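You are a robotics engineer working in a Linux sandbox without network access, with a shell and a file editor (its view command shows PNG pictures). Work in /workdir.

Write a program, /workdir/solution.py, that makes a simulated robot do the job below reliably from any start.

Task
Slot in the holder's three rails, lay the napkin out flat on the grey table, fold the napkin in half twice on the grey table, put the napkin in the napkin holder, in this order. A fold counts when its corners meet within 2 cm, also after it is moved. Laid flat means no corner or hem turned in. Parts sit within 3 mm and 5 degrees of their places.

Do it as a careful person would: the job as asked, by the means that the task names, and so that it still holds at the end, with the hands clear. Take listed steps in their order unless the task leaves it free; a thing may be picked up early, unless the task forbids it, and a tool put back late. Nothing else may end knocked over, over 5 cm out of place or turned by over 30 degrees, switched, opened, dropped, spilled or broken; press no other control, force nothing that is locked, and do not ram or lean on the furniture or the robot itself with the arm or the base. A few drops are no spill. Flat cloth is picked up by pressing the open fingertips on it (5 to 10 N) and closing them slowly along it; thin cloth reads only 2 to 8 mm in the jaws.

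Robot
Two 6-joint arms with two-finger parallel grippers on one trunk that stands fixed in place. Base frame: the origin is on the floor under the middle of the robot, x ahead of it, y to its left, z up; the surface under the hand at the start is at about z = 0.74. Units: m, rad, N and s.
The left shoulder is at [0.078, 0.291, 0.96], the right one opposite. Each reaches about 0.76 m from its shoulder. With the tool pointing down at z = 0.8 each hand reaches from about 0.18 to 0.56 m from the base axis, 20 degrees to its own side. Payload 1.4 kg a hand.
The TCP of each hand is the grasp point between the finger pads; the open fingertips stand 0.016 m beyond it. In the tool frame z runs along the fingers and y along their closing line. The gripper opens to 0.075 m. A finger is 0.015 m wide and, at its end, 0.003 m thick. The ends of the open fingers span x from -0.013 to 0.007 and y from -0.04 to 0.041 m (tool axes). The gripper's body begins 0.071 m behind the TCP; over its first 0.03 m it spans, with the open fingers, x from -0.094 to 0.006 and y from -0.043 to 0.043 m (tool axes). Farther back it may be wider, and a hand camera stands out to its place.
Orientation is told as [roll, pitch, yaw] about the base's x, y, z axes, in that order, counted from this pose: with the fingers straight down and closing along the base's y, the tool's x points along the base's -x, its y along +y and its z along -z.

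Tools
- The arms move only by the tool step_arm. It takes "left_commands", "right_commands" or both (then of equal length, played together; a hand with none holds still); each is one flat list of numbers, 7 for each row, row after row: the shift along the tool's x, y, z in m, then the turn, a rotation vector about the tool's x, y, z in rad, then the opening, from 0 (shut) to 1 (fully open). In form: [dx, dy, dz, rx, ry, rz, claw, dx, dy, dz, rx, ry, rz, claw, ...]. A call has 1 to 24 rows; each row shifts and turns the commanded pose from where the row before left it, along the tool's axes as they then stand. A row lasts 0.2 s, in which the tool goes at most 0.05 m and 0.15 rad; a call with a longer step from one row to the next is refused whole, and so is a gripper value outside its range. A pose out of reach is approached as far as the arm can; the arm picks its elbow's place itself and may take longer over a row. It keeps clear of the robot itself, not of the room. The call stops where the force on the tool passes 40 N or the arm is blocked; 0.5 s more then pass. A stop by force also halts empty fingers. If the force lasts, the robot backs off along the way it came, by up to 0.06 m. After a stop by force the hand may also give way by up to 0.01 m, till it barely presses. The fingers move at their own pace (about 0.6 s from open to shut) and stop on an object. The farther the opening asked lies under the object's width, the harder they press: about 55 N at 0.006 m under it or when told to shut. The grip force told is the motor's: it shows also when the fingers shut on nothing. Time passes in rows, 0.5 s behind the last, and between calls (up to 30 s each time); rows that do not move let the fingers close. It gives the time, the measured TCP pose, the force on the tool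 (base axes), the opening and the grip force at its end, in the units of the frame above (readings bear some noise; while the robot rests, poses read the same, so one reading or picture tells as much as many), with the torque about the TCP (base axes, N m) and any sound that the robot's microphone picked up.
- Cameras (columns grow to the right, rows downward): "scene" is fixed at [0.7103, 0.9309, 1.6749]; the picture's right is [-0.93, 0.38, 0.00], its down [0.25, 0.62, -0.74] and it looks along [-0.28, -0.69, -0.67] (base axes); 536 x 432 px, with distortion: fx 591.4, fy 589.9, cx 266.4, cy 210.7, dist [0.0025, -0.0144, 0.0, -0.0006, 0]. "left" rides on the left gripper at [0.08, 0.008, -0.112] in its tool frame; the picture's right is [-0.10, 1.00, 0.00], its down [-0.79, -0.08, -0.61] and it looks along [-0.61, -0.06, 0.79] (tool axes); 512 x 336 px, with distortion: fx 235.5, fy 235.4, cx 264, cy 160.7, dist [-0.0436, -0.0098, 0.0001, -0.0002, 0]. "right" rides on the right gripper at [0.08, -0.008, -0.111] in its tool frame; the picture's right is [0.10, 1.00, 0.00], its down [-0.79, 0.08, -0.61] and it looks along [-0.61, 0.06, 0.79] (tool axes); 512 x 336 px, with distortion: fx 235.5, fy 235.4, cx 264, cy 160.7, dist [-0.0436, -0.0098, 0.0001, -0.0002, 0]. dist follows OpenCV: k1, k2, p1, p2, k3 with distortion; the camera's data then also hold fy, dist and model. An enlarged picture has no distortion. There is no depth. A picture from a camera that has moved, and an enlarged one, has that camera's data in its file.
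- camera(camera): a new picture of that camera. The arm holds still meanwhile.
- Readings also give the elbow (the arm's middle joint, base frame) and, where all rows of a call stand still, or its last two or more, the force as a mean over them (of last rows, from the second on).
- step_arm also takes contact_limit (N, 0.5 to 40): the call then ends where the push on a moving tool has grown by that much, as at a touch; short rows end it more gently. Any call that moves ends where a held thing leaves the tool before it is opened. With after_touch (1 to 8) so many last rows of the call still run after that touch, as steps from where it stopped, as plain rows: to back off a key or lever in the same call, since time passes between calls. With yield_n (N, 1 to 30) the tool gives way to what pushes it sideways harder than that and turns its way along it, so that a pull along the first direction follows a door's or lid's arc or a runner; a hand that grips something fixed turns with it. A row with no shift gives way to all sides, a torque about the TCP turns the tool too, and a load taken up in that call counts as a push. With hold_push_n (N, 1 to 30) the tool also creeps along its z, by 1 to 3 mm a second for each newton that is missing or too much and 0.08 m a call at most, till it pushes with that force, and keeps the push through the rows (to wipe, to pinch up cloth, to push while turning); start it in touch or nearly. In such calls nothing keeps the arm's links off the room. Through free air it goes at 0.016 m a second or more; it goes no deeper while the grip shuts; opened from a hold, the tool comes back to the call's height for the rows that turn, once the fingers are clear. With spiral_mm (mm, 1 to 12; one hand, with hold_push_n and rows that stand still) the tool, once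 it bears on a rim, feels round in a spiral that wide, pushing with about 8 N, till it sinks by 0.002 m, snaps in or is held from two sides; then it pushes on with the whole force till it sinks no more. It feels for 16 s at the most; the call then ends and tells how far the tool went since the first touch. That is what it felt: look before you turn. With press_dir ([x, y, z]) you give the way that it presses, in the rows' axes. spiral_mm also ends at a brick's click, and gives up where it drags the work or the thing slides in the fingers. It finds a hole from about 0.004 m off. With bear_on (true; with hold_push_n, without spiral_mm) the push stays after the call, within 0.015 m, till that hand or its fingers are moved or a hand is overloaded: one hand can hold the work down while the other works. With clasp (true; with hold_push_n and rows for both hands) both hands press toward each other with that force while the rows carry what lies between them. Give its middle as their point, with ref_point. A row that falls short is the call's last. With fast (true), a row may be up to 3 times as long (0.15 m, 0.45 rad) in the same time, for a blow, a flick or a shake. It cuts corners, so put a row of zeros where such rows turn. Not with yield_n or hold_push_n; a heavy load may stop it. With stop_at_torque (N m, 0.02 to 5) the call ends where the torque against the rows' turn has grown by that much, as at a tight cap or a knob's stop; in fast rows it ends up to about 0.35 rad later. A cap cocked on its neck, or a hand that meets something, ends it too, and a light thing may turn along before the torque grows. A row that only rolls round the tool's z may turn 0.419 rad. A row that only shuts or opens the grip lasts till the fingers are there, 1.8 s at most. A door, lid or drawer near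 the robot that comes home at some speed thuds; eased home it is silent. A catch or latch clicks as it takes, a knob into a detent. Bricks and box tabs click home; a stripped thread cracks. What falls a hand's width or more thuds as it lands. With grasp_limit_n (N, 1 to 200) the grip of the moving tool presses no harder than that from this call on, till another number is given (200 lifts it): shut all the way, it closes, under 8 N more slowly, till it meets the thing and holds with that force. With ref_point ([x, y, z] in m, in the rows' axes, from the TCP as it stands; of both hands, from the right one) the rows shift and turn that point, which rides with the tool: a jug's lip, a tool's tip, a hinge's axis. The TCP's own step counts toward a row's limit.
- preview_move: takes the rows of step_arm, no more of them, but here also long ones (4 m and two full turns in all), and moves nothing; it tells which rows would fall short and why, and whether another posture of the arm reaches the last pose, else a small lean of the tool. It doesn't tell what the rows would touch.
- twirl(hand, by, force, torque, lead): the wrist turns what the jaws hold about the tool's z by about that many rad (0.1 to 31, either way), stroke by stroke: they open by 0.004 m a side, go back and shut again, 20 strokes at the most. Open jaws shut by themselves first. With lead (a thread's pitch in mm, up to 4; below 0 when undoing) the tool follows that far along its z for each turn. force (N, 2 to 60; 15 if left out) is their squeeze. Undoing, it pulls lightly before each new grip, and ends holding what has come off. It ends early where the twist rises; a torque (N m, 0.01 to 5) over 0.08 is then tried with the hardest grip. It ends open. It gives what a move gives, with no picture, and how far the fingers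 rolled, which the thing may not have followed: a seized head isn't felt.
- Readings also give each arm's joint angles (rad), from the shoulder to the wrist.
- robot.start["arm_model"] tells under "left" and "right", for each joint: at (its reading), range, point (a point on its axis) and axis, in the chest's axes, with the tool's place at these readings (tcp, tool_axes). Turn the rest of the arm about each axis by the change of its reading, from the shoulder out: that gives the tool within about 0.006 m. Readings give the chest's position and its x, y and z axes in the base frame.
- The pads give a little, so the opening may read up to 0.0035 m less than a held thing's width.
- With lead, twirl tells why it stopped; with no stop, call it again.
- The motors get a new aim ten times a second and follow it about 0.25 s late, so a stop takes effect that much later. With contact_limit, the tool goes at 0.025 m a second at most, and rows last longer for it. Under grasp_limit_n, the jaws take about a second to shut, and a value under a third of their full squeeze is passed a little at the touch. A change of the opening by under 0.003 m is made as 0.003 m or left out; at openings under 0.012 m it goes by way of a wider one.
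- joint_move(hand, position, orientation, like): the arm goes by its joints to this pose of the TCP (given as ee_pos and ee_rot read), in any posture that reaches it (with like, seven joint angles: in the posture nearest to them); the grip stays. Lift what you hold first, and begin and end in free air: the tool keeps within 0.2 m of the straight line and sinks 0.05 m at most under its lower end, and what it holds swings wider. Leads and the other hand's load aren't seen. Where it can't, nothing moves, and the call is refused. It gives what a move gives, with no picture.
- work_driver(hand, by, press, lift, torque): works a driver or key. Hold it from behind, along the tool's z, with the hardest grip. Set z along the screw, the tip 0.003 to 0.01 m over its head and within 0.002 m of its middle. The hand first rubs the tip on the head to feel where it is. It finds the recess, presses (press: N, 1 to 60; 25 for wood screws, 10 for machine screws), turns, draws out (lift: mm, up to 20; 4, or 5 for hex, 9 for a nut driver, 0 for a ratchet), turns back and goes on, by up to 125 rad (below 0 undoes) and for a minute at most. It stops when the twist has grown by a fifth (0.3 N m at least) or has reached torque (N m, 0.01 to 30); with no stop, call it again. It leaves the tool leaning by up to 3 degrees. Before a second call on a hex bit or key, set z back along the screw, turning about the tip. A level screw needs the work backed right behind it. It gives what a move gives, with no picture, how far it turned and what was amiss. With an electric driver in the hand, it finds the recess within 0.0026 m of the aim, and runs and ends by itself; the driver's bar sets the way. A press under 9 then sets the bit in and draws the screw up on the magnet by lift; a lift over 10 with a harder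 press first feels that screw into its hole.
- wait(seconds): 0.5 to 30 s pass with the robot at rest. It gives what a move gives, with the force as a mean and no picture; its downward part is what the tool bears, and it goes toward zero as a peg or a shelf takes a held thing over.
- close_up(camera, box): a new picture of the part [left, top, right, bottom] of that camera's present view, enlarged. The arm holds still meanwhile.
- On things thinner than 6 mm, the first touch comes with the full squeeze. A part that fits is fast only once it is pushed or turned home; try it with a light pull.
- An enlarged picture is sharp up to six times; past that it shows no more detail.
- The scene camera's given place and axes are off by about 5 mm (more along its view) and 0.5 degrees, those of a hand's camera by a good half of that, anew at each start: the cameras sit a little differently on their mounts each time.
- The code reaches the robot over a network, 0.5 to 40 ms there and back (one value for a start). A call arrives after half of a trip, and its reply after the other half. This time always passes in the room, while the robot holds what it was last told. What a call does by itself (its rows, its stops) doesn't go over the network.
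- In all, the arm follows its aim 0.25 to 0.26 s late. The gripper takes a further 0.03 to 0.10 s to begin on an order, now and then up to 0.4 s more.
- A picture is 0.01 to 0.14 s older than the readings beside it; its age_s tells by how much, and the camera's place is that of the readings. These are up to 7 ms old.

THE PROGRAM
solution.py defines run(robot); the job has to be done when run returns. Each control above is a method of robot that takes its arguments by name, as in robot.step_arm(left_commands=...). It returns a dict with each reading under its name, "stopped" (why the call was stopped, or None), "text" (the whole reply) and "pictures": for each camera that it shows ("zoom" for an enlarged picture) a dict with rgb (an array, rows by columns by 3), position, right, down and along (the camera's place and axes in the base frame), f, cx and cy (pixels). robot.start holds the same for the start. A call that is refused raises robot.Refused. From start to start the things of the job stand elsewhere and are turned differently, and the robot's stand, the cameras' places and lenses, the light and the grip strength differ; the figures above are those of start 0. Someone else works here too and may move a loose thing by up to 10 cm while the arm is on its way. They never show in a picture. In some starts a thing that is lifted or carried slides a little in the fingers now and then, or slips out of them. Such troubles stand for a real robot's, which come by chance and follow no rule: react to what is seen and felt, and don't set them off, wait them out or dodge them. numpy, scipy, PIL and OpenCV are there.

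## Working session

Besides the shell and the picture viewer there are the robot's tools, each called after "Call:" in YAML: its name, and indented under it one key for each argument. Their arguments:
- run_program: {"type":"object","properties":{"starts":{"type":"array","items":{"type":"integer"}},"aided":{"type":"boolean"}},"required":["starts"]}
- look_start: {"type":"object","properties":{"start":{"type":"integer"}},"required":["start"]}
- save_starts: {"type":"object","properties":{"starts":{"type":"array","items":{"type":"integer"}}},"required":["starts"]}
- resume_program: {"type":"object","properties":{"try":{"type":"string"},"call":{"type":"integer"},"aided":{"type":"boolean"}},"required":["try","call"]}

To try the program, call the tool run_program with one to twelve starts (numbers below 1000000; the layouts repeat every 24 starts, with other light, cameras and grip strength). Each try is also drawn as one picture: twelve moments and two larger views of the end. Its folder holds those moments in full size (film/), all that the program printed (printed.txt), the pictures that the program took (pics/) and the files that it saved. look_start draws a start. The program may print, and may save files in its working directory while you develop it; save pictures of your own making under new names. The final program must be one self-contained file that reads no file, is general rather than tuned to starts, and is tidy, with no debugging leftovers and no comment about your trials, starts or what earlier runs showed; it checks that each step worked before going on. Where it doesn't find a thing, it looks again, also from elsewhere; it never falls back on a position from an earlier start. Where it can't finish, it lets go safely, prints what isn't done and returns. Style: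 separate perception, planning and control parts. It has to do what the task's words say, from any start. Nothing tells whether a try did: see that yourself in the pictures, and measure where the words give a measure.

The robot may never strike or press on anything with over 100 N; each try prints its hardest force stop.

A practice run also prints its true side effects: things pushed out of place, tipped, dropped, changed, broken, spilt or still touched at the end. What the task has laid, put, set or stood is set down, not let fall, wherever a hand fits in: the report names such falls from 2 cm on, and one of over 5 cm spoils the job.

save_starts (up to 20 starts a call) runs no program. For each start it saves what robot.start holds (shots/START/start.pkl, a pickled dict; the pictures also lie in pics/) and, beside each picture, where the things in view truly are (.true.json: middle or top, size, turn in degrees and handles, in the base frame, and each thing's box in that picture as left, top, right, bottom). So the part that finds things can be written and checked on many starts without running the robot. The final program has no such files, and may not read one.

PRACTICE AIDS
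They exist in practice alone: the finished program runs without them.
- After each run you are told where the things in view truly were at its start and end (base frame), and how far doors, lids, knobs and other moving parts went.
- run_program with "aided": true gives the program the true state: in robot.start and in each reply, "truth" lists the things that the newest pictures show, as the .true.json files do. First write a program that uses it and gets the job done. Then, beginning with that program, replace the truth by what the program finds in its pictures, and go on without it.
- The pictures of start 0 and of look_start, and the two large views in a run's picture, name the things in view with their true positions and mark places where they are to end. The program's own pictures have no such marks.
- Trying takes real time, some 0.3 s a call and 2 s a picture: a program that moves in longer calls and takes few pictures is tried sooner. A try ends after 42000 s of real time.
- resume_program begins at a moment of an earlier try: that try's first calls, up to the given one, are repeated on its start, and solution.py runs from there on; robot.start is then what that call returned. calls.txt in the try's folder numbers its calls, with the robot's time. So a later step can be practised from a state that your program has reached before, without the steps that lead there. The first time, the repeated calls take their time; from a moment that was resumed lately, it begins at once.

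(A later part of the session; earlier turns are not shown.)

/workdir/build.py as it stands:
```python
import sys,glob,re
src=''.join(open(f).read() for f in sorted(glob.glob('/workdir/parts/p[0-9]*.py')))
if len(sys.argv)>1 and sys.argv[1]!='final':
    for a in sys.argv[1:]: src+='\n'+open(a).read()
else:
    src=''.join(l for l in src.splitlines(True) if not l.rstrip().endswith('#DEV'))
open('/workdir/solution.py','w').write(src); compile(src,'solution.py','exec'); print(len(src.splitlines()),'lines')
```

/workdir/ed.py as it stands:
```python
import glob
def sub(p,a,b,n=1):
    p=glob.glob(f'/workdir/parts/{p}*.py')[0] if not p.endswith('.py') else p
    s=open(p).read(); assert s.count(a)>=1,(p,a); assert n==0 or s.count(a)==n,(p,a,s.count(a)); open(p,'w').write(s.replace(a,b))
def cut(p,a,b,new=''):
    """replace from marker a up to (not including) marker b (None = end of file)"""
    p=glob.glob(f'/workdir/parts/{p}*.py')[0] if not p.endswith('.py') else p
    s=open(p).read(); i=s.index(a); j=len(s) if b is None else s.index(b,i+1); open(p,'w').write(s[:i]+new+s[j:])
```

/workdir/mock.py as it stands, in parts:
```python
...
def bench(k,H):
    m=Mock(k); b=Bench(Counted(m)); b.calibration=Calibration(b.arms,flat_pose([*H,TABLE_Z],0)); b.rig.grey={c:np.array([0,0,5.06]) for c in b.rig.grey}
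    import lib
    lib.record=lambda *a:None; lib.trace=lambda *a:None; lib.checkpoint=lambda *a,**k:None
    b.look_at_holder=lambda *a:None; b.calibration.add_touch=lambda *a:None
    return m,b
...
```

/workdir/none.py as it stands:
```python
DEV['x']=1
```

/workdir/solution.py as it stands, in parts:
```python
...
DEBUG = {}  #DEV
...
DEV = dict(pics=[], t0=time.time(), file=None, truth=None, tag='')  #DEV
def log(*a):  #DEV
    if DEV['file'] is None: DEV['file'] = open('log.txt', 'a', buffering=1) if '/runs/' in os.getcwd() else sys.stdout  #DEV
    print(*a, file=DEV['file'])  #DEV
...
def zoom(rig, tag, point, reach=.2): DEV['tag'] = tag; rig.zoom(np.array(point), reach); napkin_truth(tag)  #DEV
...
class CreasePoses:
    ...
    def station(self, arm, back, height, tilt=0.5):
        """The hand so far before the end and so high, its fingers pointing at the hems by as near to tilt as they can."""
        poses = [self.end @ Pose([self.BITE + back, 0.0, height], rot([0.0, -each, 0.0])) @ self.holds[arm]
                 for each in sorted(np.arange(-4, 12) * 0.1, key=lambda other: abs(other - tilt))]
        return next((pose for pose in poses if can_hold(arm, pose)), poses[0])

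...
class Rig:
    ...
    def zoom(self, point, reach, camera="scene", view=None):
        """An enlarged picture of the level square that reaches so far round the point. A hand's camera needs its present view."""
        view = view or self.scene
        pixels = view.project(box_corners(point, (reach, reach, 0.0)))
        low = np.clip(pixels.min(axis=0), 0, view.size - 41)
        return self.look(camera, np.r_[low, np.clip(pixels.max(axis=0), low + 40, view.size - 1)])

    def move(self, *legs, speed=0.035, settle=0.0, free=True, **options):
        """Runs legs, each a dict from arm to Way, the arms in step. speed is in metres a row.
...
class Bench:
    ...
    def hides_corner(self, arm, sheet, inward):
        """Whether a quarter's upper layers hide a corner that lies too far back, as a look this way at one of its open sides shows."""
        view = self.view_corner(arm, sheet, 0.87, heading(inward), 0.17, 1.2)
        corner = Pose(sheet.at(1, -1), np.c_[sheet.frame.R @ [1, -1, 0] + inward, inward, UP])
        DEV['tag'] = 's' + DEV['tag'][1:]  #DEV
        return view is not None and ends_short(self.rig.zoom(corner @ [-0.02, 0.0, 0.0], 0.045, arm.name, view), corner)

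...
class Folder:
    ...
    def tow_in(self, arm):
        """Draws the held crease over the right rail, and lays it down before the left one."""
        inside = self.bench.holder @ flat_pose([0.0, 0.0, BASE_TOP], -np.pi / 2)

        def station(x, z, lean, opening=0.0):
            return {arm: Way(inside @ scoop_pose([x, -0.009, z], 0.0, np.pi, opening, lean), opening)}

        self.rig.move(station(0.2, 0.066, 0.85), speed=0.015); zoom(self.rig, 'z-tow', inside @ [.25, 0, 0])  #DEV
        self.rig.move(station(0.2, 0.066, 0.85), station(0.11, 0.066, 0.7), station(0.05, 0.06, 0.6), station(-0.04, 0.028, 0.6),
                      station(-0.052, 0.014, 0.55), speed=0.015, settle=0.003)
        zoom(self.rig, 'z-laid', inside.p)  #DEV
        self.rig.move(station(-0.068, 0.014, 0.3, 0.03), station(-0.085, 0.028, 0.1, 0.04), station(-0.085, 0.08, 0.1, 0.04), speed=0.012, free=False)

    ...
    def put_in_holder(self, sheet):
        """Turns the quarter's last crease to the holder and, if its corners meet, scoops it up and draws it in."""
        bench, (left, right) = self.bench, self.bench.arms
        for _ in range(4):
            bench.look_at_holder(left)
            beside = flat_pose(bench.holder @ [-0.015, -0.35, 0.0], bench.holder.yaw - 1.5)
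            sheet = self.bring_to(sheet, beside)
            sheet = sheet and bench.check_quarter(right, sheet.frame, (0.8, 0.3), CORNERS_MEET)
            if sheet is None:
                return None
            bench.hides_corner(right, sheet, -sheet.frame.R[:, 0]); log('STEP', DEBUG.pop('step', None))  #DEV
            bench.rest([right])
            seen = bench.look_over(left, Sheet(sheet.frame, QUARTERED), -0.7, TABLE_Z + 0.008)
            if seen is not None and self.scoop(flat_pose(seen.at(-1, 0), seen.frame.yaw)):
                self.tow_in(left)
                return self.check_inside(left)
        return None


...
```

```bash
cd /workdir && cat parts/p70* && cat parts/p74*
```

```text
# =============================================================================
# The job: looking round
# =============================================================================

class Bench:
    """The robot at the table: gets about, looks, and keeps track of the holder."""

    TRAVEL_Z = TABLE_Z + 0.11

    def __init__(self, robot):
        self.rig = Rig(robot)
        self.arms = list(self.rig.arms.values())
        self.calibration = None
        self.slotted = []

    @property
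    def holder(self):
        return self.calibration.holder

    @property
    def keep_out(self):
        """The part of the table's plan beyond the holder, where other pink things stand."""
        return TABLE_CHART.points(TABLE_Z)[..., 1] > self.holder.p[1] + BASE_HALF

    def out_of_time(self):
        return self.rig.reply["time_s"] > PATIENCE

    def travel(self, goals, opening=None, settle=0.0):
        """Takes the arms to these poses, rising clear of the table first. An arm that gets stuck draws off and tries again."""
        for _ in range(3):
            rise = {arm: Way(arm.goal.shifted((self.TRAVEL_Z - arm.tip[2]) * UP)) for arm in goals
                    if arm.tip[2] < self.TRAVEL_Z - 0.03}
            joints = {arm: arm.chain.solve(rise[arm].pose, arm.goal_q)[0] if arm in rise else arm.goal_q for arm in self.arms}
            idle = [arm for arm in self.arms if arm.tip[2] > self.TRAVEL_Z - 0.03 and arm.opening > 0]
            swings = [{arm: Way(pose, opening if arm in goals else None, swing=True) for arm, pose in stage.items()}
                      for stage in plan_route(joints, goals, idle)]
            done = self.rig.move(*([rise] if rise else []), *swings, speed=0.04, free=False)
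            if done or all(arm.pose.gap(pose)[0] < 0.03 and arm.pose.gap(pose)[1] < 0.2 for arm, pose in goals.items()):
                break
            log('  STUCK')  #DEV
            for arm in goals:
                room = at_height([0.36, 0.25 * arm.side], max(arm.tip[2], self.TRAVEL_Z))
                self.rig.go(arm, arm.goal.shifted(0.06 * unit(room - arm.tip)), free=False)
        for arm in goals:
            self.rig.renew(arm)
        if settle:
            self.rig.settle(list(goals), settle)

    def rest(self, arms, place=rest_pose):
        away = {arm: pose for arm, pose in zip(arms, map(place, arms)) if norm(pose.p - arm.pose.p) > 0.03}
        if away:
            self.travel(away)

    def sight_holder(self, arm, view, anew=False):
        """Measures the holder in a hand's picture; anew, it may have been moved. Gives its pose in that picture, or None."""
        guess, score = spot_holder(view, self.holder)
        if score < 0.1:
            return None
        seen, agree, spread = fit_holder(view, guess, np.r_[[0.02] * 3, [0.08] * 3],
                                         rails=[guess @ place for place in self.slotted], pearls=PEARLS if anew else ())
        log(f'  holder {arm.name} score {score:.2f} agree {agree}', len(DEBUG.get('pearls', ())))  #DEV
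        if agree < (50 if anew else 90):
            return None
        if anew:
            self.calibration.forget_holder(seen)
        self.calibration.add_holder(arm, view, seen, spread)
        return seen

    def look_at_holder(self, arm, yaw=0.0):
        """Finds the holder again. Gives a picture of the whole of it, and its pose in that picture."""
        for turn in yaw + np.array([0.0, 0.0, 0.3, -0.3, 0.6]):
            pose = view_pose(arm, self.holder.p - 0.04 * direction(turn), turn, 0.36, 0.55)
            if pose is not None:
                self.travel({arm: pose}, JAW_TRAVEL)
                view, before = self.rig.look(arm.name), self.holder
                seen = self.sight_holder(arm, view, anew=True)
                if seen is not None and norm(self.holder.p - before.p) < 0.025:
                    return view, seen
        raise Halt("the holder was lost from sight")

    def find_holder(self):
        """Finds the holder, and learns from pictures of it where the hands truly are."""
        DEV['tag'] = 'cal'  #DEV
        self.rest(self.arms)
        holder, score = max((spot_holder(self.rig.look(camera)) for camera in ("scene",) + HANDS), key=lambda s: s[1])
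        if score < 0.15:
            raise Halt("the holder was not found")
        self.calibration = Calibration(self.arms, holder)
        for arm in (self.rig.right, self.rig.left):
            views = []
            for turn, height in ((0.0, 0.36), (1.3, 0.34), (0.7, 0.25), (-0.7, 0.25), (-1.4, 0.34)):
                pose = view_pose(arm, self.holder.p, heading(outward(arm, self.holder.p)) + turn * arm.side, height)
                if pose is not None:
                    self.travel({arm: pose})
                    views.append(self.rig.look(arm.name))
                    self.sight_holder(arm, views[-1])
            self.calibration.add_fingertips(arm, views)
            if arm is self.rig.right:
                self.rest([arm])
        log('CAL', (self.calibration.state * 1000).round(0))  #DEV
        self.place_scene_camera()

    def clear_view(self, points):
        """Takes the arms out of the scene camera's view of these points."""
        self.rest(self.arms, lambda arm: out_of_sight(arm, self.rig.scene.pose.p, points))

    def place_scene_camera(self):
        """Learns from the holder where the scene camera truly is."""
        self.clear_view(self.holder @ box_corners(np.zeros(3), (BASE_HALF, BASE_HALF, 0.0)))
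        view = self.rig.look("scene")
        guess, score = spot_holder(view, self.holder)
        seen, agree, _ = fit_holder(view, guess, np.r_[[0.02] * 3, [0.009] * 3], reaches=(4, 3, 2))
        log(f'SCENE score {score:.2f} agree {agree}', (seen.error_to(self.holder) * 1000).round())  #DEV
        if agree > 80 and norm(seen.p - self.holder.p) < 0.05:
            self.rig.scene_error = self.holder @ seen.inverse()

    def sight_of(self, view, z):
        """What a picture shows of cloth at this height, clear of the holder's posts and rails."""
        rail = np.vstack([box_corners(np.zeros(3), RAIL_HALF * [part, 1, 1]) for part in (0.2, 0.6, 1.0)])
        view.mark_hulls(self.holder, POSTS + [place @ rail for place in self.slotted], 0.0)
        return Sight(view, z)

    def sheet_in(self, view, place, half):
        """The napkin as a sheet of about these half sizes that is turned most like this place, or None."""
        layers = np.prod(SPREAD / half)
        sheet = measure_sheet(self.sight_of(view, place.p[2] + 0.002 * layers), half, place.yaw, self.keep_out)
        napkin_truth(f'check{layers:.0f}'); fold_truth(f'GAPS{layers:.0f}')  #DEV
        if sheet: f = sheet.faults; log('SHEET', (sheet.frame.p[:2] * 1000).round(), round(sheet.frame.yaw, 2), (sheet.half * 2000).round(), 'rim', np.sort(f[np.isfinite(f)] * 1000)[::-1][:5].round(), 'unseen', np.isnan(f).sum(), 'place', (place.p[:2] * 1000).round(), round(place.yaw, 2))  #DEV
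        return sheet

    def look_over(self, arm, sheet, yaw, z):
        """The sheet, which stands so high, as this arm's camera sees it from above. None if it is not there."""
        pose = view_pose(arm, sheet.frame.p - (sheet.half[1] - 0.08) * direction(yaw), yaw, 0.3, 0.25)
        if pose is None:
            return sheet
        self.travel({arm: pose}, JAW_TRAVEL)
        DEV['tag'] = 'over'  #DEV
        seen = sheet.measured(self.sight_of(self.rig.look(arm.name), z))
        if seen: log('  over', arm.name, ((sheet.frame.inverse() @ seen.frame).p * 1000).round(1), round(seen.frame.yaw - sheet.frame.yaw, 3), (seen.half * 2000).round(), (seen.faults[:4] * 1000).round())  #DEV
        return seen if seen is not None and norm(seen.frame.p - sheet.frame.p) < 0.04 else None

    def see_sheet(self, place, half):
        """The napkin about this place on the table as a sheet, or None. A hand looks at a corner that the scene camera can't see."""
        self.clear_view(Sheet(place, half + 0.02).rim)
        DEV['tag'] = 'z-check'  #DEV
        sheet = self.sheet_in(self.rig.zoom(place.p, half[0] + 0.085), place, half)
        if sheet is not None and sheet.has_size(half) and len(sheet.ragged(half)) == 0:
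            hidden = sheet.rim[np.isnan(sheet.faults) & Sheet.CORNERS] - sheet.frame.p
            for arm in [arm for arm in self.arms if (arm.side * hidden[:, 1] > 0).any()]:
                seen = self.look_over(arm, sheet, -0.7 * arm.side, TABLE_Z + 0.003)
                sheet.faults = np.where(np.isnan(sheet.faults), (seen or sheet).faults, sheet.faults)
        return sheet

    def view_corner(self, arm, sheet, part, yaw, height, slant):
        """A picture of a quarter from this side, aimed so far toward its open corner. None if the arm can't take it."""
        pose = view_pose(arm, sheet.at(part, -part), yaw, height, slant)
        if pose is None:
            return None
        self.travel({arm: pose}, JAW_TRAVEL)
        DEV['tag'] = 'w-' + ('holder' if sheet.frame.p[2] > TABLE_Z + .004 else 'table') + ('-top' if slant < 1 else '-low')  #DEV
        return self.rig.look(arm.name)

    def measure_quarter(self, arm, place, yaw):
        """The quarter about this place and how far apart its corners lie, as seen from above. None unless it shows to lie neatly."""
        view = self.view_corner(arm, Sheet(place, QUARTERED), 0.6, yaw, 0.3, 0.3)
        sheet = view and self.sheet_in(view, place, QUARTERED)
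        if sheet is None or not sheet.has_size(QUARTERED) or len(sheet.ragged(QUARTERED)):
            return None
        sheet = Sheet(Pose(at_height(sheet.frame.p, place.p[2]), sheet.frame.R), sheet.half)
        corner = flat_pose(sheet.at(1, -1), sheet.frame.yaw - np.pi / 4)
        DEV['tag'] = 's' + DEV['tag'][1:]  #DEV
        corners = layer_corners(self.rig.zoom(corner @ [-0.014, 0.0, 0.0], 0.05, arm.name, view), corner)
        c = corners_true(); log('GAP', DEV['tag'][2:], 99 if corners is None else round(1000 * widest_gap(corners)), 'true', 0 if c is None else round(1000 * widest_gap(c)))  #DEV
        return None if corners is None else (sheet, widest_gap(corners))

    def check_quarter(self, arm, place, yaws, within):
        """The quarter about this place, if it lies neatly and its corners meet within so much; else None.

        The hand looks toward these yaws in turn, till it has measured that."""
        for yaw in yaws:
            measured = self.measure_quarter(arm, place, yaw)
            if measured is not None:
                return measured[0] if measured[1] < within else None
        return None

    def hides_corner(self, arm, sheet, inward):
        """Whether a quarter's upper layers hide a corner that lies too far back, as a look this way at one of its open sides shows."""
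        view = self.view_corner(arm, sheet, 0.87, heading(inward), 0.17, 1.2)
        corner = Pose(sheet.at(1, -1), np.c_[sheet.frame.R @ [1, -1, 0] + inward, inward, UP])
        DEV['tag'] = 's' + DEV['tag'][1:]  #DEV
        return view is not None and ends_short(self.rig.zoom(corner @ [-0.02, 0.0, 0.0], 0.045, arm.name, view), corner)

    def find_napkin(self, near):
        """Surveys the table round this place, then the holder, and then the table's far end."""
        for place in (near, self.holder.p - [0.05, 0.08, 0.0], near - [0.0, 0.25, 0.0]):
            napkin = self.survey(place)
            if napkin is not None and napkin.found:
                return napkin
        raise Halt("the napkin was not found")

    def survey(self, near):
        """Looks at the napkin from both sides, and again where part of it was not seen."""
        rig, sights, napkin = self.rig, [], None
        goals = {arm: view_pose(arm, near + [0.0, 0.1 * arm.side, 0.0], -arm.side * np.pi / 2, 0.36, 0.5)
                 for arm in self.arms}
        for _ in range(5):
            goals = {arm: pose for arm, pose in goals.items() if pose is not None}
            if not goals:
                break
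            self.travel(goals, JAW_TRAVEL)
            sights += [Sight(rig.look(arm.name)) for arm in goals]
            napkin = Napkin(sights, self.keep_out)
            if not napkin.found or len(napkin.unseen) < 40:
                break
            gap = napkin.unseen[np.linalg.norm(napkin.unseen - napkin.unseen.mean(axis=0), axis=1).argmin()]
            arm = rig.left if gap[1] > 0.05 else rig.right
            self.rest([rig.other(arm)])
            goals = {arm: view_pose(arm, gap, heading(outward(arm, gap)), 0.35)}
        return napkin


class Spreader:
    """Lays the napkin out flat: takes two corners, lets it hang from them and draws it down on the table.

    The pinched hem lands turned in. It is slid over the table's edge, where it falls open, and drawn back."""

    HANG, FREE = 0.32, NAPKIN_SIDE - Grip.CREST - 0.031
    ACROSS = direction(np.pi / 2)
    TRIANGLE = ((0.365, 0.28, 0.8), (0.245, 0.21, 0.6), (0.165, 0.16, 0.3), (0.08, 0.08, -0.1), (0.0, 0.012, -0.5))
    ONE_LAYER, SKEW = 0.00235, 0.0075

    def __init__(self, bench):
        self.bench, self.rig, self.hands = bench, bench.rig, ClothHands(bench)
        self.shun, self.slides, self.combs, self.turns, self.pulls = [], 0, 0, 0, 0

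    def lay_flat(self, corners=(), anew=False):
        """Gives the napkin as a sheet, once it lies flat. Of a folded one, corners lists where it is open. Anew, it is taken up in any case."""
        bench, best, stale = self.bench, 0.0, 0
        self.shun, self.combs, self.turns, self.slides, self.pulls = [(corner, -5.0) for corner in corners], 2, 0, 0, 0
        for number in itertools.count():
            if bench.out_of_time():
                raise Halt("the time for it has run out")
            sheet = None if anew and number == 0 else bench.see_sheet(Pose(self.middle), SPREAD)
            if sheet is not None and (self.square(sheet) or self.true_up(sheet)):
                continue
            if sheet is not None and sheet.is_neat(SPREAD):
                checkpoint(bench, f'flat_{DEV["calls"]}'); log('FLAT'); log('SKEW', round(sheet.skew * 1000))  #DEV
                return Sheet(sheet.frame, SPREAD)
            DEV['tag'] = f'survey{number}'  #DEV
            napkin, self.pulls = bench.find_napkin(self.middle), 0
            checkpoint(bench, f'round_{DEV["calls"]}')  #DEV
            share = napkin.area / NAPKIN_SIDE ** 2
            log(f'AREA {share:.2f}')  #DEV
            if self.take_out(napkin, number) or self.comb(napkin) or share > 0.85 and self.turn(sheet):
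                continue
            if share < 0.6 or stale > (1 if best < 0.88 else 6):
                self.unfurl(napkin)
                best, stale = 0.0, 0
            elif self.take_hem(napkin):
                best, stale = (share, 0) if share > best + 0.04 else (best, stale + 1)
            if self.hands.holding():
                log('TOW')  #DEV
                self.tow(max(self.hands.holding(), key=lambda arm: arm.width))

    def take_out(self, napkin, number):
        """Tows a napkin that lies in the holder out onto the table. Tells whether it lay there."""
        bench, arm, holder = self.bench, self.rig.left, self.bench.holder
        if np.abs(holder.inverse() @ napkin.centre)[:2].max() > BASE_HALF - 0.02:
            return False
        spot = np.clip(holder.inverse() @ napkin.spots(direction(-2.36 + 1.2 * np.sin(2 * number)))[0], -0.065, 0.065)
        raised = pinch_pose(arm, holder @ at_height(spot, POST_TOP), heading(outward(arm, holder.p)), 0.8, holder)[0]
        log('TAKEOUT', spot, raised is not None)  #DEV
        if raised is None:
            return False
        pose = raised.shifted((BASE_TOP - POST_TOP) * UP)
        bench.rest([self.rig.right])
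        bench.travel({arm: hovering(pose)}, Grip.NARROW)
        if not self.hands.pinch({arm: pose}, Grip.NARROW + 0.01 * (number % 2)):
            self.rig.go(arm, arm.goal.shifted(0.14 * UP), speed=0.02, free=False)
            self.tow(arm)
        return True

    def comb(self, napkin):
        """Opens the hem of a napkin that was just laid, or draws in what then still hangs over the edge. Tells whether it did."""
        comb, strokes = Comb(self.bench.arms, napkin, self.bench.holder), None
        if comb.spread and self.combs == 0:
            strokes = comb.push_and_pull(self.middle)
        elif comb.spread and self.combs == 1 and comb.nears.min() < comb.edge + 0.005:
            strokes = [comb.pull(self.middle)]
        self.combs += 1
        if not strokes or not all(strokes):
            return False
        self.hands.press_along(*strokes)
        return True

    def square(self, sheet):
        """Slides a spread sheet that lies askew, or is neat but out of place, to its place. Tells whether it did."""
        astray = abs(sheet.frame.yaw) > 0.27 or sheet.is_neat(SPREAD) and norm(sheet.frame.p - self.middle) > 0.05
        if not astray or not sheet.is_spread() or self.slides > 1:
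            return False
        strokes = plan_turn(self.bench.arms, [sheet.frame, flat_pose(self.middle, -0.15 * sheet.frame.yaw)], self.bench.holder)
        log('SLIDE-SQUARE', bool(strokes))  #DEV
        if strokes:
            self.hands.press_along(*strokes)
            self.slides += 1
        return bool(strokes)

    def true_up(self, sheet):
        """Draws a spread sheet's weave straight, where it is so far awry that the corners would miss. Tells whether it did.

        The skew that it aims at makes up for the outer layer's longer way round the second fold."""
        by = np.clip(self.SKEW - sheet.skew, -0.02, 0.02)
        if abs(by) < 0.006 or self.pulls > 1 or not sheet.is_spread(0.157) or np.nanmax(sheet.faults) > 0.018:
            return False
        strokes = plan_shear(self.bench.arms, sheet, by, self.bench.holder)
        log('SHEAR', round(sheet.skew * 1000), bool(strokes), sheet.is_neat(SPREAD))  #DEV
        if strokes:
            self.hands.press_along(strokes)
            self.pulls += 1
        return bool(strokes)

    def turn(self, sheet):
        """Gives a spread sheet a quarter turn that brings a flap toward the table's edge, to be opened there. Tells whether it did.

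        A flap that has been over the edge is folded upward: then the far hem is to be taken, which turns the sheet over."""
        if sheet is None or not sheet.is_spread(0.13):
            return False
        flaps = sheet.frame.inverse() @ sheet.ragged(SPREAD)
        far = flaps[flaps[:, 0] > -0.1]
        if abs(self.turns) == 3 or len(far) == 0 and sheet.has_size(SPREAD):
            self.shun += [(sheet.at(-1, side), 4.0) for side in (-1, 1)]
            log('FLIP')  #DEV
            return False
        way = np.sign(self.turns) or (-1 if far[:, 1].sum() < 0 else 1)
        frames = [sheet.frame, flat_pose(self.middle - 0.04 * self.ACROSS, way * np.pi / 4), flat_pose(self.middle, way * 1.65)]
        strokes = plan_turn(self.bench.arms, frames, self.bench.holder)
        log('TURN', way, bool(strokes))  #DEV
        if strokes:
            self.hands.press_along(*strokes)
            self.turns, self.combs, self.slides = self.turns + way, 0, 0
        return bool(strokes)

    @property
    def near(self):
        """How far ahead the near hem is to lie, for the left hand to reach the far one."""
        x, y, _ = self.bench.holder.p
        return max(np.interp(y, (0.15, 0.2), (0.22, 0.245)), x - TABLE_BEFORE + 0.008)

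    @property
    def last(self):
        """How far ahead the hands end when they lay the napkin down."""
        return max(self.bench.holder.p[0] - TABLE_BEFORE + 0.035, NEAREST_X)

    @property
    def middle(self):
        return self.place(self.near + NAPKIN_SIDE / 2, 0.0)

    def place(self, x, height, width=NAPKIN_SIDE):
        """The middle of a hem that lies across the table, beside the holder."""
        return np.array([x, min(self.bench.holder.p[1] - BASE_HALF - 0.04, 0.04) - max(width, NAPKIN_SIDE) / 2, TABLE_Z + height])

    def aim(self, grips):
        """Hovers over the grips and finds their tips again from close by. Tells whether the cloth is still there."""
        self.bench.travel({grip.arm: hovering(grip.pose) for grip in grips}, JAW_TRAVEL)
        DEV['tag'] = 'hover'  #DEV
        for grip in grips:
            sight = Sight(self.rig.look(grip.arm.name))
            region = np.linalg.norm(TABLE_CHART.points(TABLE_Z) - grip.point, axis=-1) < 0.06
            near = [corner for corner in sight.corners(region)
                    if norm(corner.point - grip.corner.point) < 0.04 and corner.inward @ grip.corner.inward > 0.6]
            corner = min(near, key=lambda c: c.flaw + 50 * norm(c.point - grip.corner.point), default=None)
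            if corner is not None and corner.flaw < 3.5:
                log('  re-aim', grip.arm.name, ((corner.point - grip.corner.point) * 1000).round(), f'{grip.corner.flaw:.1f} -> {corner.flaw:.1f}')  #DEV
                corner.flaw = min(corner.flaw, grip.corner.flaw)
                grip.corner = corner
            if not grip.place(sight.cloth | ~sight.known & region, self.bench.holder):
                return False
        return True

    def take(self, grips):
        """Pinches the cloth at the grips. Gives those that hold it."""
        empty = grips
        for tilt in (0.0, 0.02, -0.02):
            if not empty or not self.aim(empty):
                break
            arms = self.hands.pinch({grip.arm: tilted(grip.pose, tilt) for grip in empty}, grips[0].opening,
                                    [grip.arm for grip in empty if grip.corner.flaw < 1.8])
            empty = [grip for grip in empty if grip.arm in arms]
        if empty: log('TAKE failed')  #DEV
        self.shun += [(grip.corner.point, 1.5) for grip in empty]
        return [grip for grip in grips if grip not in empty]

    def tow(self, arm):
        """Lets the napkin hang from one hand and lays it down across the table."""
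        first, last = self.place(0.42, self.HANG) + 0.1 * self.ACROSS, self.place(0.42, 0.015) - 0.2 * self.ACROSS
        if arm is self.rig.left:
            first[1], last[1] = max(last[1], -0.22), first[1] + 0.03
        yaw = np.clip(tool_yaw(arm.goal), *np.sort([-1.6 * arm.side, 0.6 * arm.side]))
        self.rig.go(self.rig.other(arm), opening=JAW_TRAVEL)
        self.bench.rest([self.rig.other(arm)])
        self.bench.travel({arm: carry_pose(first, yaw)})
        self.rig.go(arm, carry_pose(last, yaw), speed=0.03)
        self.hands.let_go([arm], 0.04)

    def hang(self, yaws):
        """Lifts both hands and turns them to these yaws, till the cloth hangs across between them. Draws it taut, and gives that span."""
        rig, hands, top = self.rig, self.hands, self.place(self.last + 0.285, self.HANG)
        begin = {arm: tool_yaw(arm.goal) for arm in yaws}
        line, middle = rig.left.tip - rig.right.tip, at_height((rig.left.tip + rig.right.tip) / 2, TABLE_Z + 0.12)
        span = min(norm(line) - 0.005, 0.33)
        rig.move({arm: Way(arm.goal.shifted(0.08 * UP)) for arm in yaws},
                 *[hands.abreast({arm: begin[arm] + part * (yaws[arm] - begin[arm]) for arm in yaws}, middle + part * (top - middle),
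                                 direction(heading(line) + part * wrap(np.pi / 2 - heading(line))), span + part * max(0.0, 0.18 - span))
                   for part in (0.25, 0.5, 0.75, 1.0)], speed=0.03)
        span = hands.stretch(yaws, top, self.ACROSS, max(span, 0.18), 0.4)
        zoom(rig, 'z-hang', top - 0.15 * UP, 0.2); log(f'HANG span {span:.3f} yaws {np.round(list(yaws.values()), 2)}')  #DEV
        return span

    def draw_down(self, yaws, span, stations):
        """Takes both hands through stations: how far before their last one, how high, and the tilt. Tells whether they keep the napkin."""
        if len(self.hands.holding()) == 2:
            self.rig.move(*[self.hands.abreast(yaws, self.place(self.last + x, height, span + 0.025), self.ACROSS, span, tilt)
                            for x, height, tilt in stations], speed=0.025, free=False)
        return len(self.hands.holding()) == 2

    def lay(self, yaws):
        """Hangs the napkin up between the hands, draws it down on the table toward the robot, and lets go of it.

        A bunch, of which little trails on the table, might slip over the edge: that is set down well before it."""
        self.shun, self.combs, self.turns, self.slides = [], 0, 0, 0
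        span = self.hang(yaws)
        descent = np.linspace((self.FREE - 0.03, self.FREE - 0.015, 0.56), (0.0, 0.012, -0.5), 5)
        if not self.draw_down(yaws, span, [(0.365, self.FREE + 0.04, 0.8), (0.365, self.FREE + 0.02, 0.8), *descent[:3]]):
            return
        DEV['tag'] = 'trail'  #DEV
        napkin = Napkin([Sight(self.rig.look(hand)) for hand in HANDS], self.bench.keep_out)
        trailing = napkin.found and napkin.area * (napkin.points[:, 0] > self.last + 0.2).mean()
        log(f'LYING {trailing:.3f}')  #DEV
        if self.draw_down(yaws, span, descent[3:] if trailing > 0.0045 else [(0.11, 0.015, 0.0)]):
            self.hands.let_go(list(yaws))

    def take_hem(self, napkin):
        """Takes the napkin up by the likeliest hem and lays it down again. False if it has only slid that hem nearer."""
        bench, holder = self.bench, self.bench.holder
        hems = likely_hems(napkin, self.shun)
        cost, grips = choose_grips(napkin, hems, bench.arms, holder)
        log('  hems', [(round(c, 1), a.point[:2].round(2).tolist(), b.point[:2].round(2).tolist()) for c, a, b in hems[:3]], round(cost, 1))  #DEV
        if hems and cost > hems[0][0] + 1.2 and self.slides < 2:
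            motion = bring_within_reach(napkin, *hems[0][1:], holder)
            if self.hands.slide(napkin.spots(unit(motion @ napkin.centre - napkin.centre)), motion):
                self.shun, self.slides = [(motion @ place, cost) for place, cost in self.shun], self.slides + 1
                return False
        if grips: log('GRIPS', [(g.corner.point[:2].round(3).tolist(), round(g.corner.flaw, 1), round(float(g.cost), 2)) for g in grips], f"toward{'f' * bool(np.cross(grips[1].point - grips[0].point, napkin.centre - grips[0].point)[2] < 0)}{'*' * hold_hem(grips)}:{corner_ids(grips)}")  #DEV
        held, self.slides = self.take(grips), 0
        if len(held) == 2:
            self.lay({grip.arm: grip.yaw for grip in held})
        elif held:
            self.hands.unpinch([held[0].arm], Grip.WIDE)
        return True

    def glance(self, arm, target, yaw):
        """The napkin as this hand's camera sees it from over the target."""
        self.bench.travel({arm: view_pose(arm, target, yaw, 0.33, 0.4) or rest_pose(arm)}, JAW_TRAVEL)
        DEV['tag'] = 'glance-' + arm.name  #DEV
        return Napkin([Sight(self.rig.look(arm.name))], self.bench.keep_out)

    def take_edge(self, napkin):
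        """Pinches a single layer, if it can, with the right hand where that reaches the napkin. Gives the grip that holds, or None."""
        grips = choose_edge(napkin, self.rig.right, self.bench.holder, self.shun) or choose_edge(napkin, self.rig.left, self.bench.holder, self.shun)
        if grips is None:
            raise Halt("the napkin lies out of reach")
        self.bench.rest([self.rig.other(grips[0].arm)])
        for grip in grips:
            log('GRIPS', [(g.corner.point[:2].round(3).tolist(), round(g.corner.flaw, 1), round(float(g.cost), 2)) for g in [grip]], f"U:{corner_ids([grip])}")  #DEV
            if self.take([grip]):
                if grip.arm.width < self.ONE_LAYER or grip is grips[-1]:
                    return grip
                self.hands.unpinch([grip.arm], Grip.NARROW)
        return None

    def take_far_end(self, yaw):
        """The right hand lets the napkin hang and draws it down in a line. Tells whether the left one then takes the end that hung lowest."""
        holder, (left, right) = self.bench.holder, self.bench.arms
        foot = np.array([self.last + 0.12, min(holder.p[1] - 0.16, 0.06), TABLE_Z])
        self.rig.go(right, right.goal.shifted(0.1 * UP))
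        self.bench.travel({right: dangling(right, foot + 0.42 * UP, yaw)})
        zoom(self.rig, 'z-dangle', foot + 0.2 * UP, 0.25)  #DEV
        self.rig.go(right, carry_pose(foot + [0.0, -0.35, 0.09], yaw), speed=0.025, free=False)
        if not self.hands.holding():
            return False
        napkin = self.glance(left, foot - 0.12 * self.ACROSS, -1.2)
        grips = choose_end(napkin, left, right, holder) if napkin.found else []
        log('CATCH', corner_ids(grips) or 'none')  #DEV
        return bool(self.take(grips))

    def unfurl(self, napkin):
        """Gets hold of a hem however the napkin lies, and lays it down by that.

        Whatever it hangs from, its lowest point is a corner. Held up by both, its lowest point is a corner next to that one.
        That lands on top, and so comes up untwisted, if the corner by the first grip points away from the robot."""
        bench, holder, (left, right) = self.bench, self.bench.holder, self.bench.arms
        grip = self.take_edge(napkin)
        if grip is None or grip.arm is left:
            return
        self.shun, yaws = [], {left: -np.pi / 2, right: grip.yaw_ahead}
        if not self.take_far_end(yaws[right]) or not self.draw_down(yaws, self.hang(yaws) - 0.015, self.TRIANGLE):
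            return
        self.hands.let_go([right])
        self.rig.go(left, leaning_off(left, holder), speed=0.02)
        napkin = self.glance(right, self.place(self.last + 0.17, 0.0), 1.2)
        grips = choose_apex(napkin, right, left, holder) if napkin.found else []
        log('APEX', f"{np.linalg.norm(corners_true() - left.tip, axis=1).argmin() if corners_true() is not None else ''}{corner_ids(grips)}")  #DEV
        if self.take(grips) and left in self.hands.holding():
            self.lay(yaws | {right: grips[0].yaw})
```

```bash
cd /workdir && python - <<'E'
from ed import *
sub('p78',"""            bench.hides_corner(right, sheet, -sheet.frame.R[:, 0]); log('STEP', DEBUG.pop('step', None))  #DEV\n""","")
sub('p78',"""        self.rig.move(station(0.2, 0.066, 0.85), speed=0.015); zoom(self.rig, 'z-tow', inside @ [.25, 0, 0])  #DEV\n""","")
E
cp -r parts parts_130; python build.py none.py; grep -n "#DEV" solution.py | grep -E "rig\.(move|go|settle)|travel|robot\.wait" | cut -c1-200; cat parts/p60*
```

```text
3313 lines
2326:            if len(strokes) > 1 and number == 0 and 'release' in DEV: self.withdraw(paths); self.rig.robot.wait(seconds=2); zoom(self.rig, 'z-comb-free', [.37, -.13, .74], .25)  #DEV


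# =============================================================================
# Control: the arms
# =============================================================================

class Halt(Exception):
    """A step that cannot be finished."""


class Arm:
    """One arm's readings and commands.

    goal is where the tool is meant to be. The pose that the robot is told, aim, leads it by
    what the joints' friction takes, and by what a wanted push on the work takes."""

    BEHIND = np.array([-10, -27, -13, -16, -15, -18]) * 1e-3
    AHEAD = np.array([10, 20, 15, 13, 15, 18]) * 1e-3
    PLAY = np.array([3.2, 1.1, 0.0, 1.6, 2.5, 3.7]) * 1e-3
    STIFFNESS = np.array([80.0, 80.0, 80.0, 10.0, 10.0, 10.0])

    def __init__(self, name, start):
        self.name, self.side = name, 1 if name == "left" else -1
        chest = Pose(start["chest position"], np.array(start["chest axes"]).T)
        self.told = self.chain = Chain(start["arm_model"][name], chest)
        tool = Pose(start[name + "_ee_pos"], Rotation.from_euler("xyz", start[name + "_ee_rot"]).as_matrix() @ FINGERS_DOWN)
        self.told_mount = self.mount = tool.inverse() @ View(start["pictures"][name]).pose
        self.opening, self.lead = JAW_TRAVEL, np.zeros(6)
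        self.read(start)
        self.restart()

    def read(self, reply):
        self.motors = np.array(reply[self.name + "_joint angles"])[Chain.MOVING]
        self.width = reply[self.name + "_gripper_width"]
        self.squeeze = reply[self.name + "_gripper_force"]

    def read_camera(self, camera):
        """Takes the joint angles from the pose that is told with a picture."""
        tool, slopes = self.told.jacobian(self.motors)
        error = tool.error_to(camera @ self.told_mount.inverse())
        self.motors = self.motors + np.linalg.lstsq(slopes, error, rcond=1e-3)[0]

    def calibrate(self, offsets, mount):
        self.chain = self.told.offset_by(offsets)
        self.mount = self.told_mount.turned(mount[3:]).shifted(mount[:3])
        self.goal = self.chain.forward(self.goal_q)

    @property
    def q(self):
        return self.motors - self.PLAY * np.clip(self.lead / self.AHEAD, -1, 1)

    @property
    def pose(self):
        return self.chain.forward(self.q)

    def restart(self):
        """Takes the command to lie where the arm is."""
        self.aim_q, self.lead, self.push = self.motors, np.zeros(6), np.zeros(3)
        self.stay()

    def stay(self):
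        """Makes the place that the arm has got to its goal."""
        self.goal_q, self.goal = self.q, self.pose

    def advance(self, q, push):
        """Moves the goal on to these joint angles, and gives the aim that brings the arm there."""
        self.lead = np.clip(self.lead + 5 * (q - self.goal_q), self.BEHIND, self.AHEAD)
        (self.goal, slopes), self.goal_q, self.push = self.chain.jacobian(q), q, push
        return q + self.lead + slopes[:3].T @ push / self.STIFFNESS

    def trim(self):
        """The aim that takes out what is left of the error in free air."""
        error = self.goal_q - self.q
        lag = np.clip(self.aim_q - self.q, 1.6 * self.BEHIND, 1.6 * self.AHEAD)
        lead = np.where(error > 0, np.maximum(lag, 0.8 * self.AHEAD), np.minimum(lag, 0.8 * self.BEHIND))
        self.lead = np.where(np.abs(error) > 0.0015, lead, lag - error)
        return self.goal_q + self.lead

    @property
    def tip(self):
        return self.pose @ FINGERTIP

    @property
    def miss(self):
        return self.goal @ FINGERTIP - self.tip


class Way:
    """A waypoint: the tool's pose, the jaws' opening and the force to push with. None keeps the pose or opening."""

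    def __init__(self, pose=None, opening=None, push=(0.0, 0.0, 0.0), swing=False):
        self.pose, self.opening, self.push, self.swing = pose, opening, np.array(push, float), swing


class Rig:
    """The robot's arms and cameras."""

    def __init__(self, robot):
        self.robot = robot
        self.arms = {name: Arm(name, robot.start) for name in HANDS}
        self.left, self.right = self.arms["left"], self.arms["right"]
        self.grey = {name: View(picture).grey for name, picture in robot.start["pictures"].items()}
        self.scene, self.scene_error = View(robot.start["pictures"]["scene"]), Pose()
        self.reply = robot.start

    def other(self, arm):
        return self.left if arm is self.right else self.right

    def read(self, reply):
        self.reply = reply
        for arm in self.arms.values():
            arm.read(reply)

    def look(self, camera, box=None):
        if box is None:
            reply = self.robot.camera(camera=camera)
        else:
            reply = self.robot.close_up(camera=camera, box=[int(v) for v in box])
        picture = reply["pictures"][camera if box is None else "zoom"]
        view = View(picture, self.grey[camera])
        if camera in self.arms:
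            arm = self.arms[camera]
            arm.read_camera(view.pose)
            view.pose = arm.pose @ arm.mount
            view.mark_fingers(arm.pose, arm.width)
        else:
            view.pose = self.scene_error @ view.pose
        for arm in self.arms.values():
            if arm.name != camera:
                view.mark_balls(arm.chain.body(arm.q))
        record(self, camera, picture, reply, view)  #DEV
        return view

    def zoom(self, point, reach, camera="scene", view=None):
        """An enlarged picture of the level square that reaches so far round the point. A hand's camera needs its present view."""
        view = view or self.scene
        pixels = view.project(box_corners(point, (reach, reach, 0.0)))
        low = np.clip(pixels.min(axis=0), 0, view.size - 41)
        return self.look(camera, np.r_[low, np.clip(pixels.max(axis=0), low + 40, view.size - 1)])

    def move(self, *legs, speed=0.035, settle=0.0, free=True, **options):
        """Runs legs, each a dict from arm to Way, the arms in step. speed is in metres a row.

        With settle, it corrects the end till it is that near. A move in free air that falls short
        is tried once more. Tells whether it ran to its end."""
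        tracks = {arm: [] for arm in self.arms.values() if any(arm in leg for leg in legs)}
        for number, leg in enumerate(legs):
            count = max(self.rows_for(arm, way, speed) for arm, way in leg.items())
            parts = np.arange(1, count + 1) / count
            if number == len(legs) - 1 and count > 1:
                parts = np.r_[parts[:-1], 1 - 0.3 / count, 1.0]
            for arm, track in tracks.items():
                track += self.track(arm, leg.get(arm, Way(push=arm.push)), parts)
        ends = {arm: Way(arm.goal, arm.opening) for arm in tracks}
        done = self.play(tracks, **options)
        if free and not done and not self.reply["stopped"]:
            done = self.move(ends, speed=speed, free=False)
        if done and settle:
            self.settle(list(tracks), settle)
        return done

    def go(self, arm, pose=None, opening=None, push=(0.0, 0.0, 0.0), swing=False, **options):
        return self.move({arm: Way(pose, opening, push, swing)}, **options)

    def settle(self, arms, within, tries=3):
        for _ in range(tries):
            off = [arm for arm in arms if norm(arm.miss) > within or arm.goal.gap(arm.pose)[1] > 8 * within]
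            if not off:
                return
            self.play({arm: [(arm.trim(), arm.opening)] for arm in off})

    @staticmethod
    def rows_for(arm, way, speed):
        q = arm.goal_q if way.pose is None else arm.chain.solve(way.pose, None if way.swing else arm.goal_q)[0]
        shift, turn = arm.goal.gap(arm.chain.forward(q))
        turn = max(turn, np.abs(q - arm.goal_q).max() * (1.0 if way.swing else 0.5))
        jaws = 0.0 if way.opening is None else abs(way.opening - arm.opening)
        return int(np.ceil(max(shift / speed, turn / min(0.13, 6 * speed), norm(way.push - arm.push) / 4,
                               jaws / speed if speed < 0.01 else 0.0, 0.5)))

    @staticmethod
    def track(arm, way, parts):
        """The aims and openings of one leg: straight, or by the joints if it is a swing."""
        begin, begin_q, push, opening = arm.goal, arm.goal_q, arm.push, arm.opening
        end = begin if way.pose is None else way.pose
        end_q = arm.chain.solve(end)[0] if way.swing else None
        arm.opening = opening if way.opening is None else float(np.clip(way.opening, 0, JAW_TRAVEL))
        rows = []
        for part in parts:
            if way.swing:
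                q = begin_q + part * (end_q - begin_q)
            else:
                q = arm.chain.solve(begin.toward(end, part), arm.goal_q)[0]
                if part == 1 and norm(arm.chain.forward(q) @ FINGERTIP - end @ FINGERTIP) > .004: log('UNREACHED', arm.name, end.p, arm.chain.forward(q).gap(end))  #DEV
            rows.append((arm.advance(q, push + part * (way.push - push)), opening + part * (arm.opening - opening)))
        return rows

    def play(self, tracks, **options):
        """Sends tracks of (aim, opening) as rows that keep to the robot's limits."""
        rows = {arm: [] for arm in tracks}
        last = {arm: arm.aim_q for arm in tracks}
        for aims in zip(*tracks.values()):
            gaps = [arm.told.forward(last[arm]).gap(arm.told.forward(q)) for arm, (q, _) in zip(tracks, aims)]
            count = int(np.ceil(max(max(shift / 0.047, turn / 0.143, 0.5) for shift, turn in gaps)))
            for arm, (q, opening) in zip(tracks, aims):
                for before, after in zip(np.linspace(last[arm], q, count + 1), np.linspace(last[arm], q, count + 1)[1:]):
                    step = arm.told.forward(before).inverse() @ arm.told.forward(after)
                    rows[arm].append((after, [*step.p, *rotvec(step.R), opening / JAW_TRAVEL]))
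                last[arm] = q
        for first in range(0, len(next(iter(rows.values()))), 24):
            chunks = {arm: rows[arm][first:first + 24] for arm in rows}
            self.read(self.robot.step_arm(**{arm.name + "_commands": [float(v) for _, row in chunk for v in row]
                                             for arm, chunk in chunks.items()}, **options))
            for arm, chunk in chunks.items():
                arm.aim_q = chunk[-1][0]
            trace(self, chunks)  #DEV
            if self.reply["stopped"]:
                for arm in chunks:
                    arm.restart()
                return False
            short = [arm for arm in chunks if arm.name + " hand out of reach" in self.reply["text"]]
            if short:
                for arm in chunks:
                    arm.restart()
                    self.resync(arm)
                return False
        return True

    def resync(self, arm):
        """Sets the robot's command to where the arm is. Tells whether the robot took that."""
        try:
            reply = self.robot.joint_move(hand=arm.name, position=self.reply[arm.name + "_ee_pos"],
                                          orientation=self.reply[arm.name + "_ee_rot"], like=self.reply[arm.name + "_joint angles"])
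        except self.robot.Refused:
            log('  RESYNC refused')  #DEV
            return False
        arm.restart()
        self.read(reply)
        log('  RESYNC', arm.name, ((arm.aim_q - arm.motors) * 1000).round(), self.reply['time_s'], self.reply['text'][:200] if self.reply['stopped'] else '')  #DEV
        return True

    def renew(self, arm):
        """Commands an arm in free air anew, if it rests farther from its goal than friction accounts for."""
        goal = arm.goal
        if (np.abs(arm.goal_q - arm.q) > 1.2 * arm.AHEAD).any() and self.resync(arm):
            self.go(arm, goal, free=False)
```

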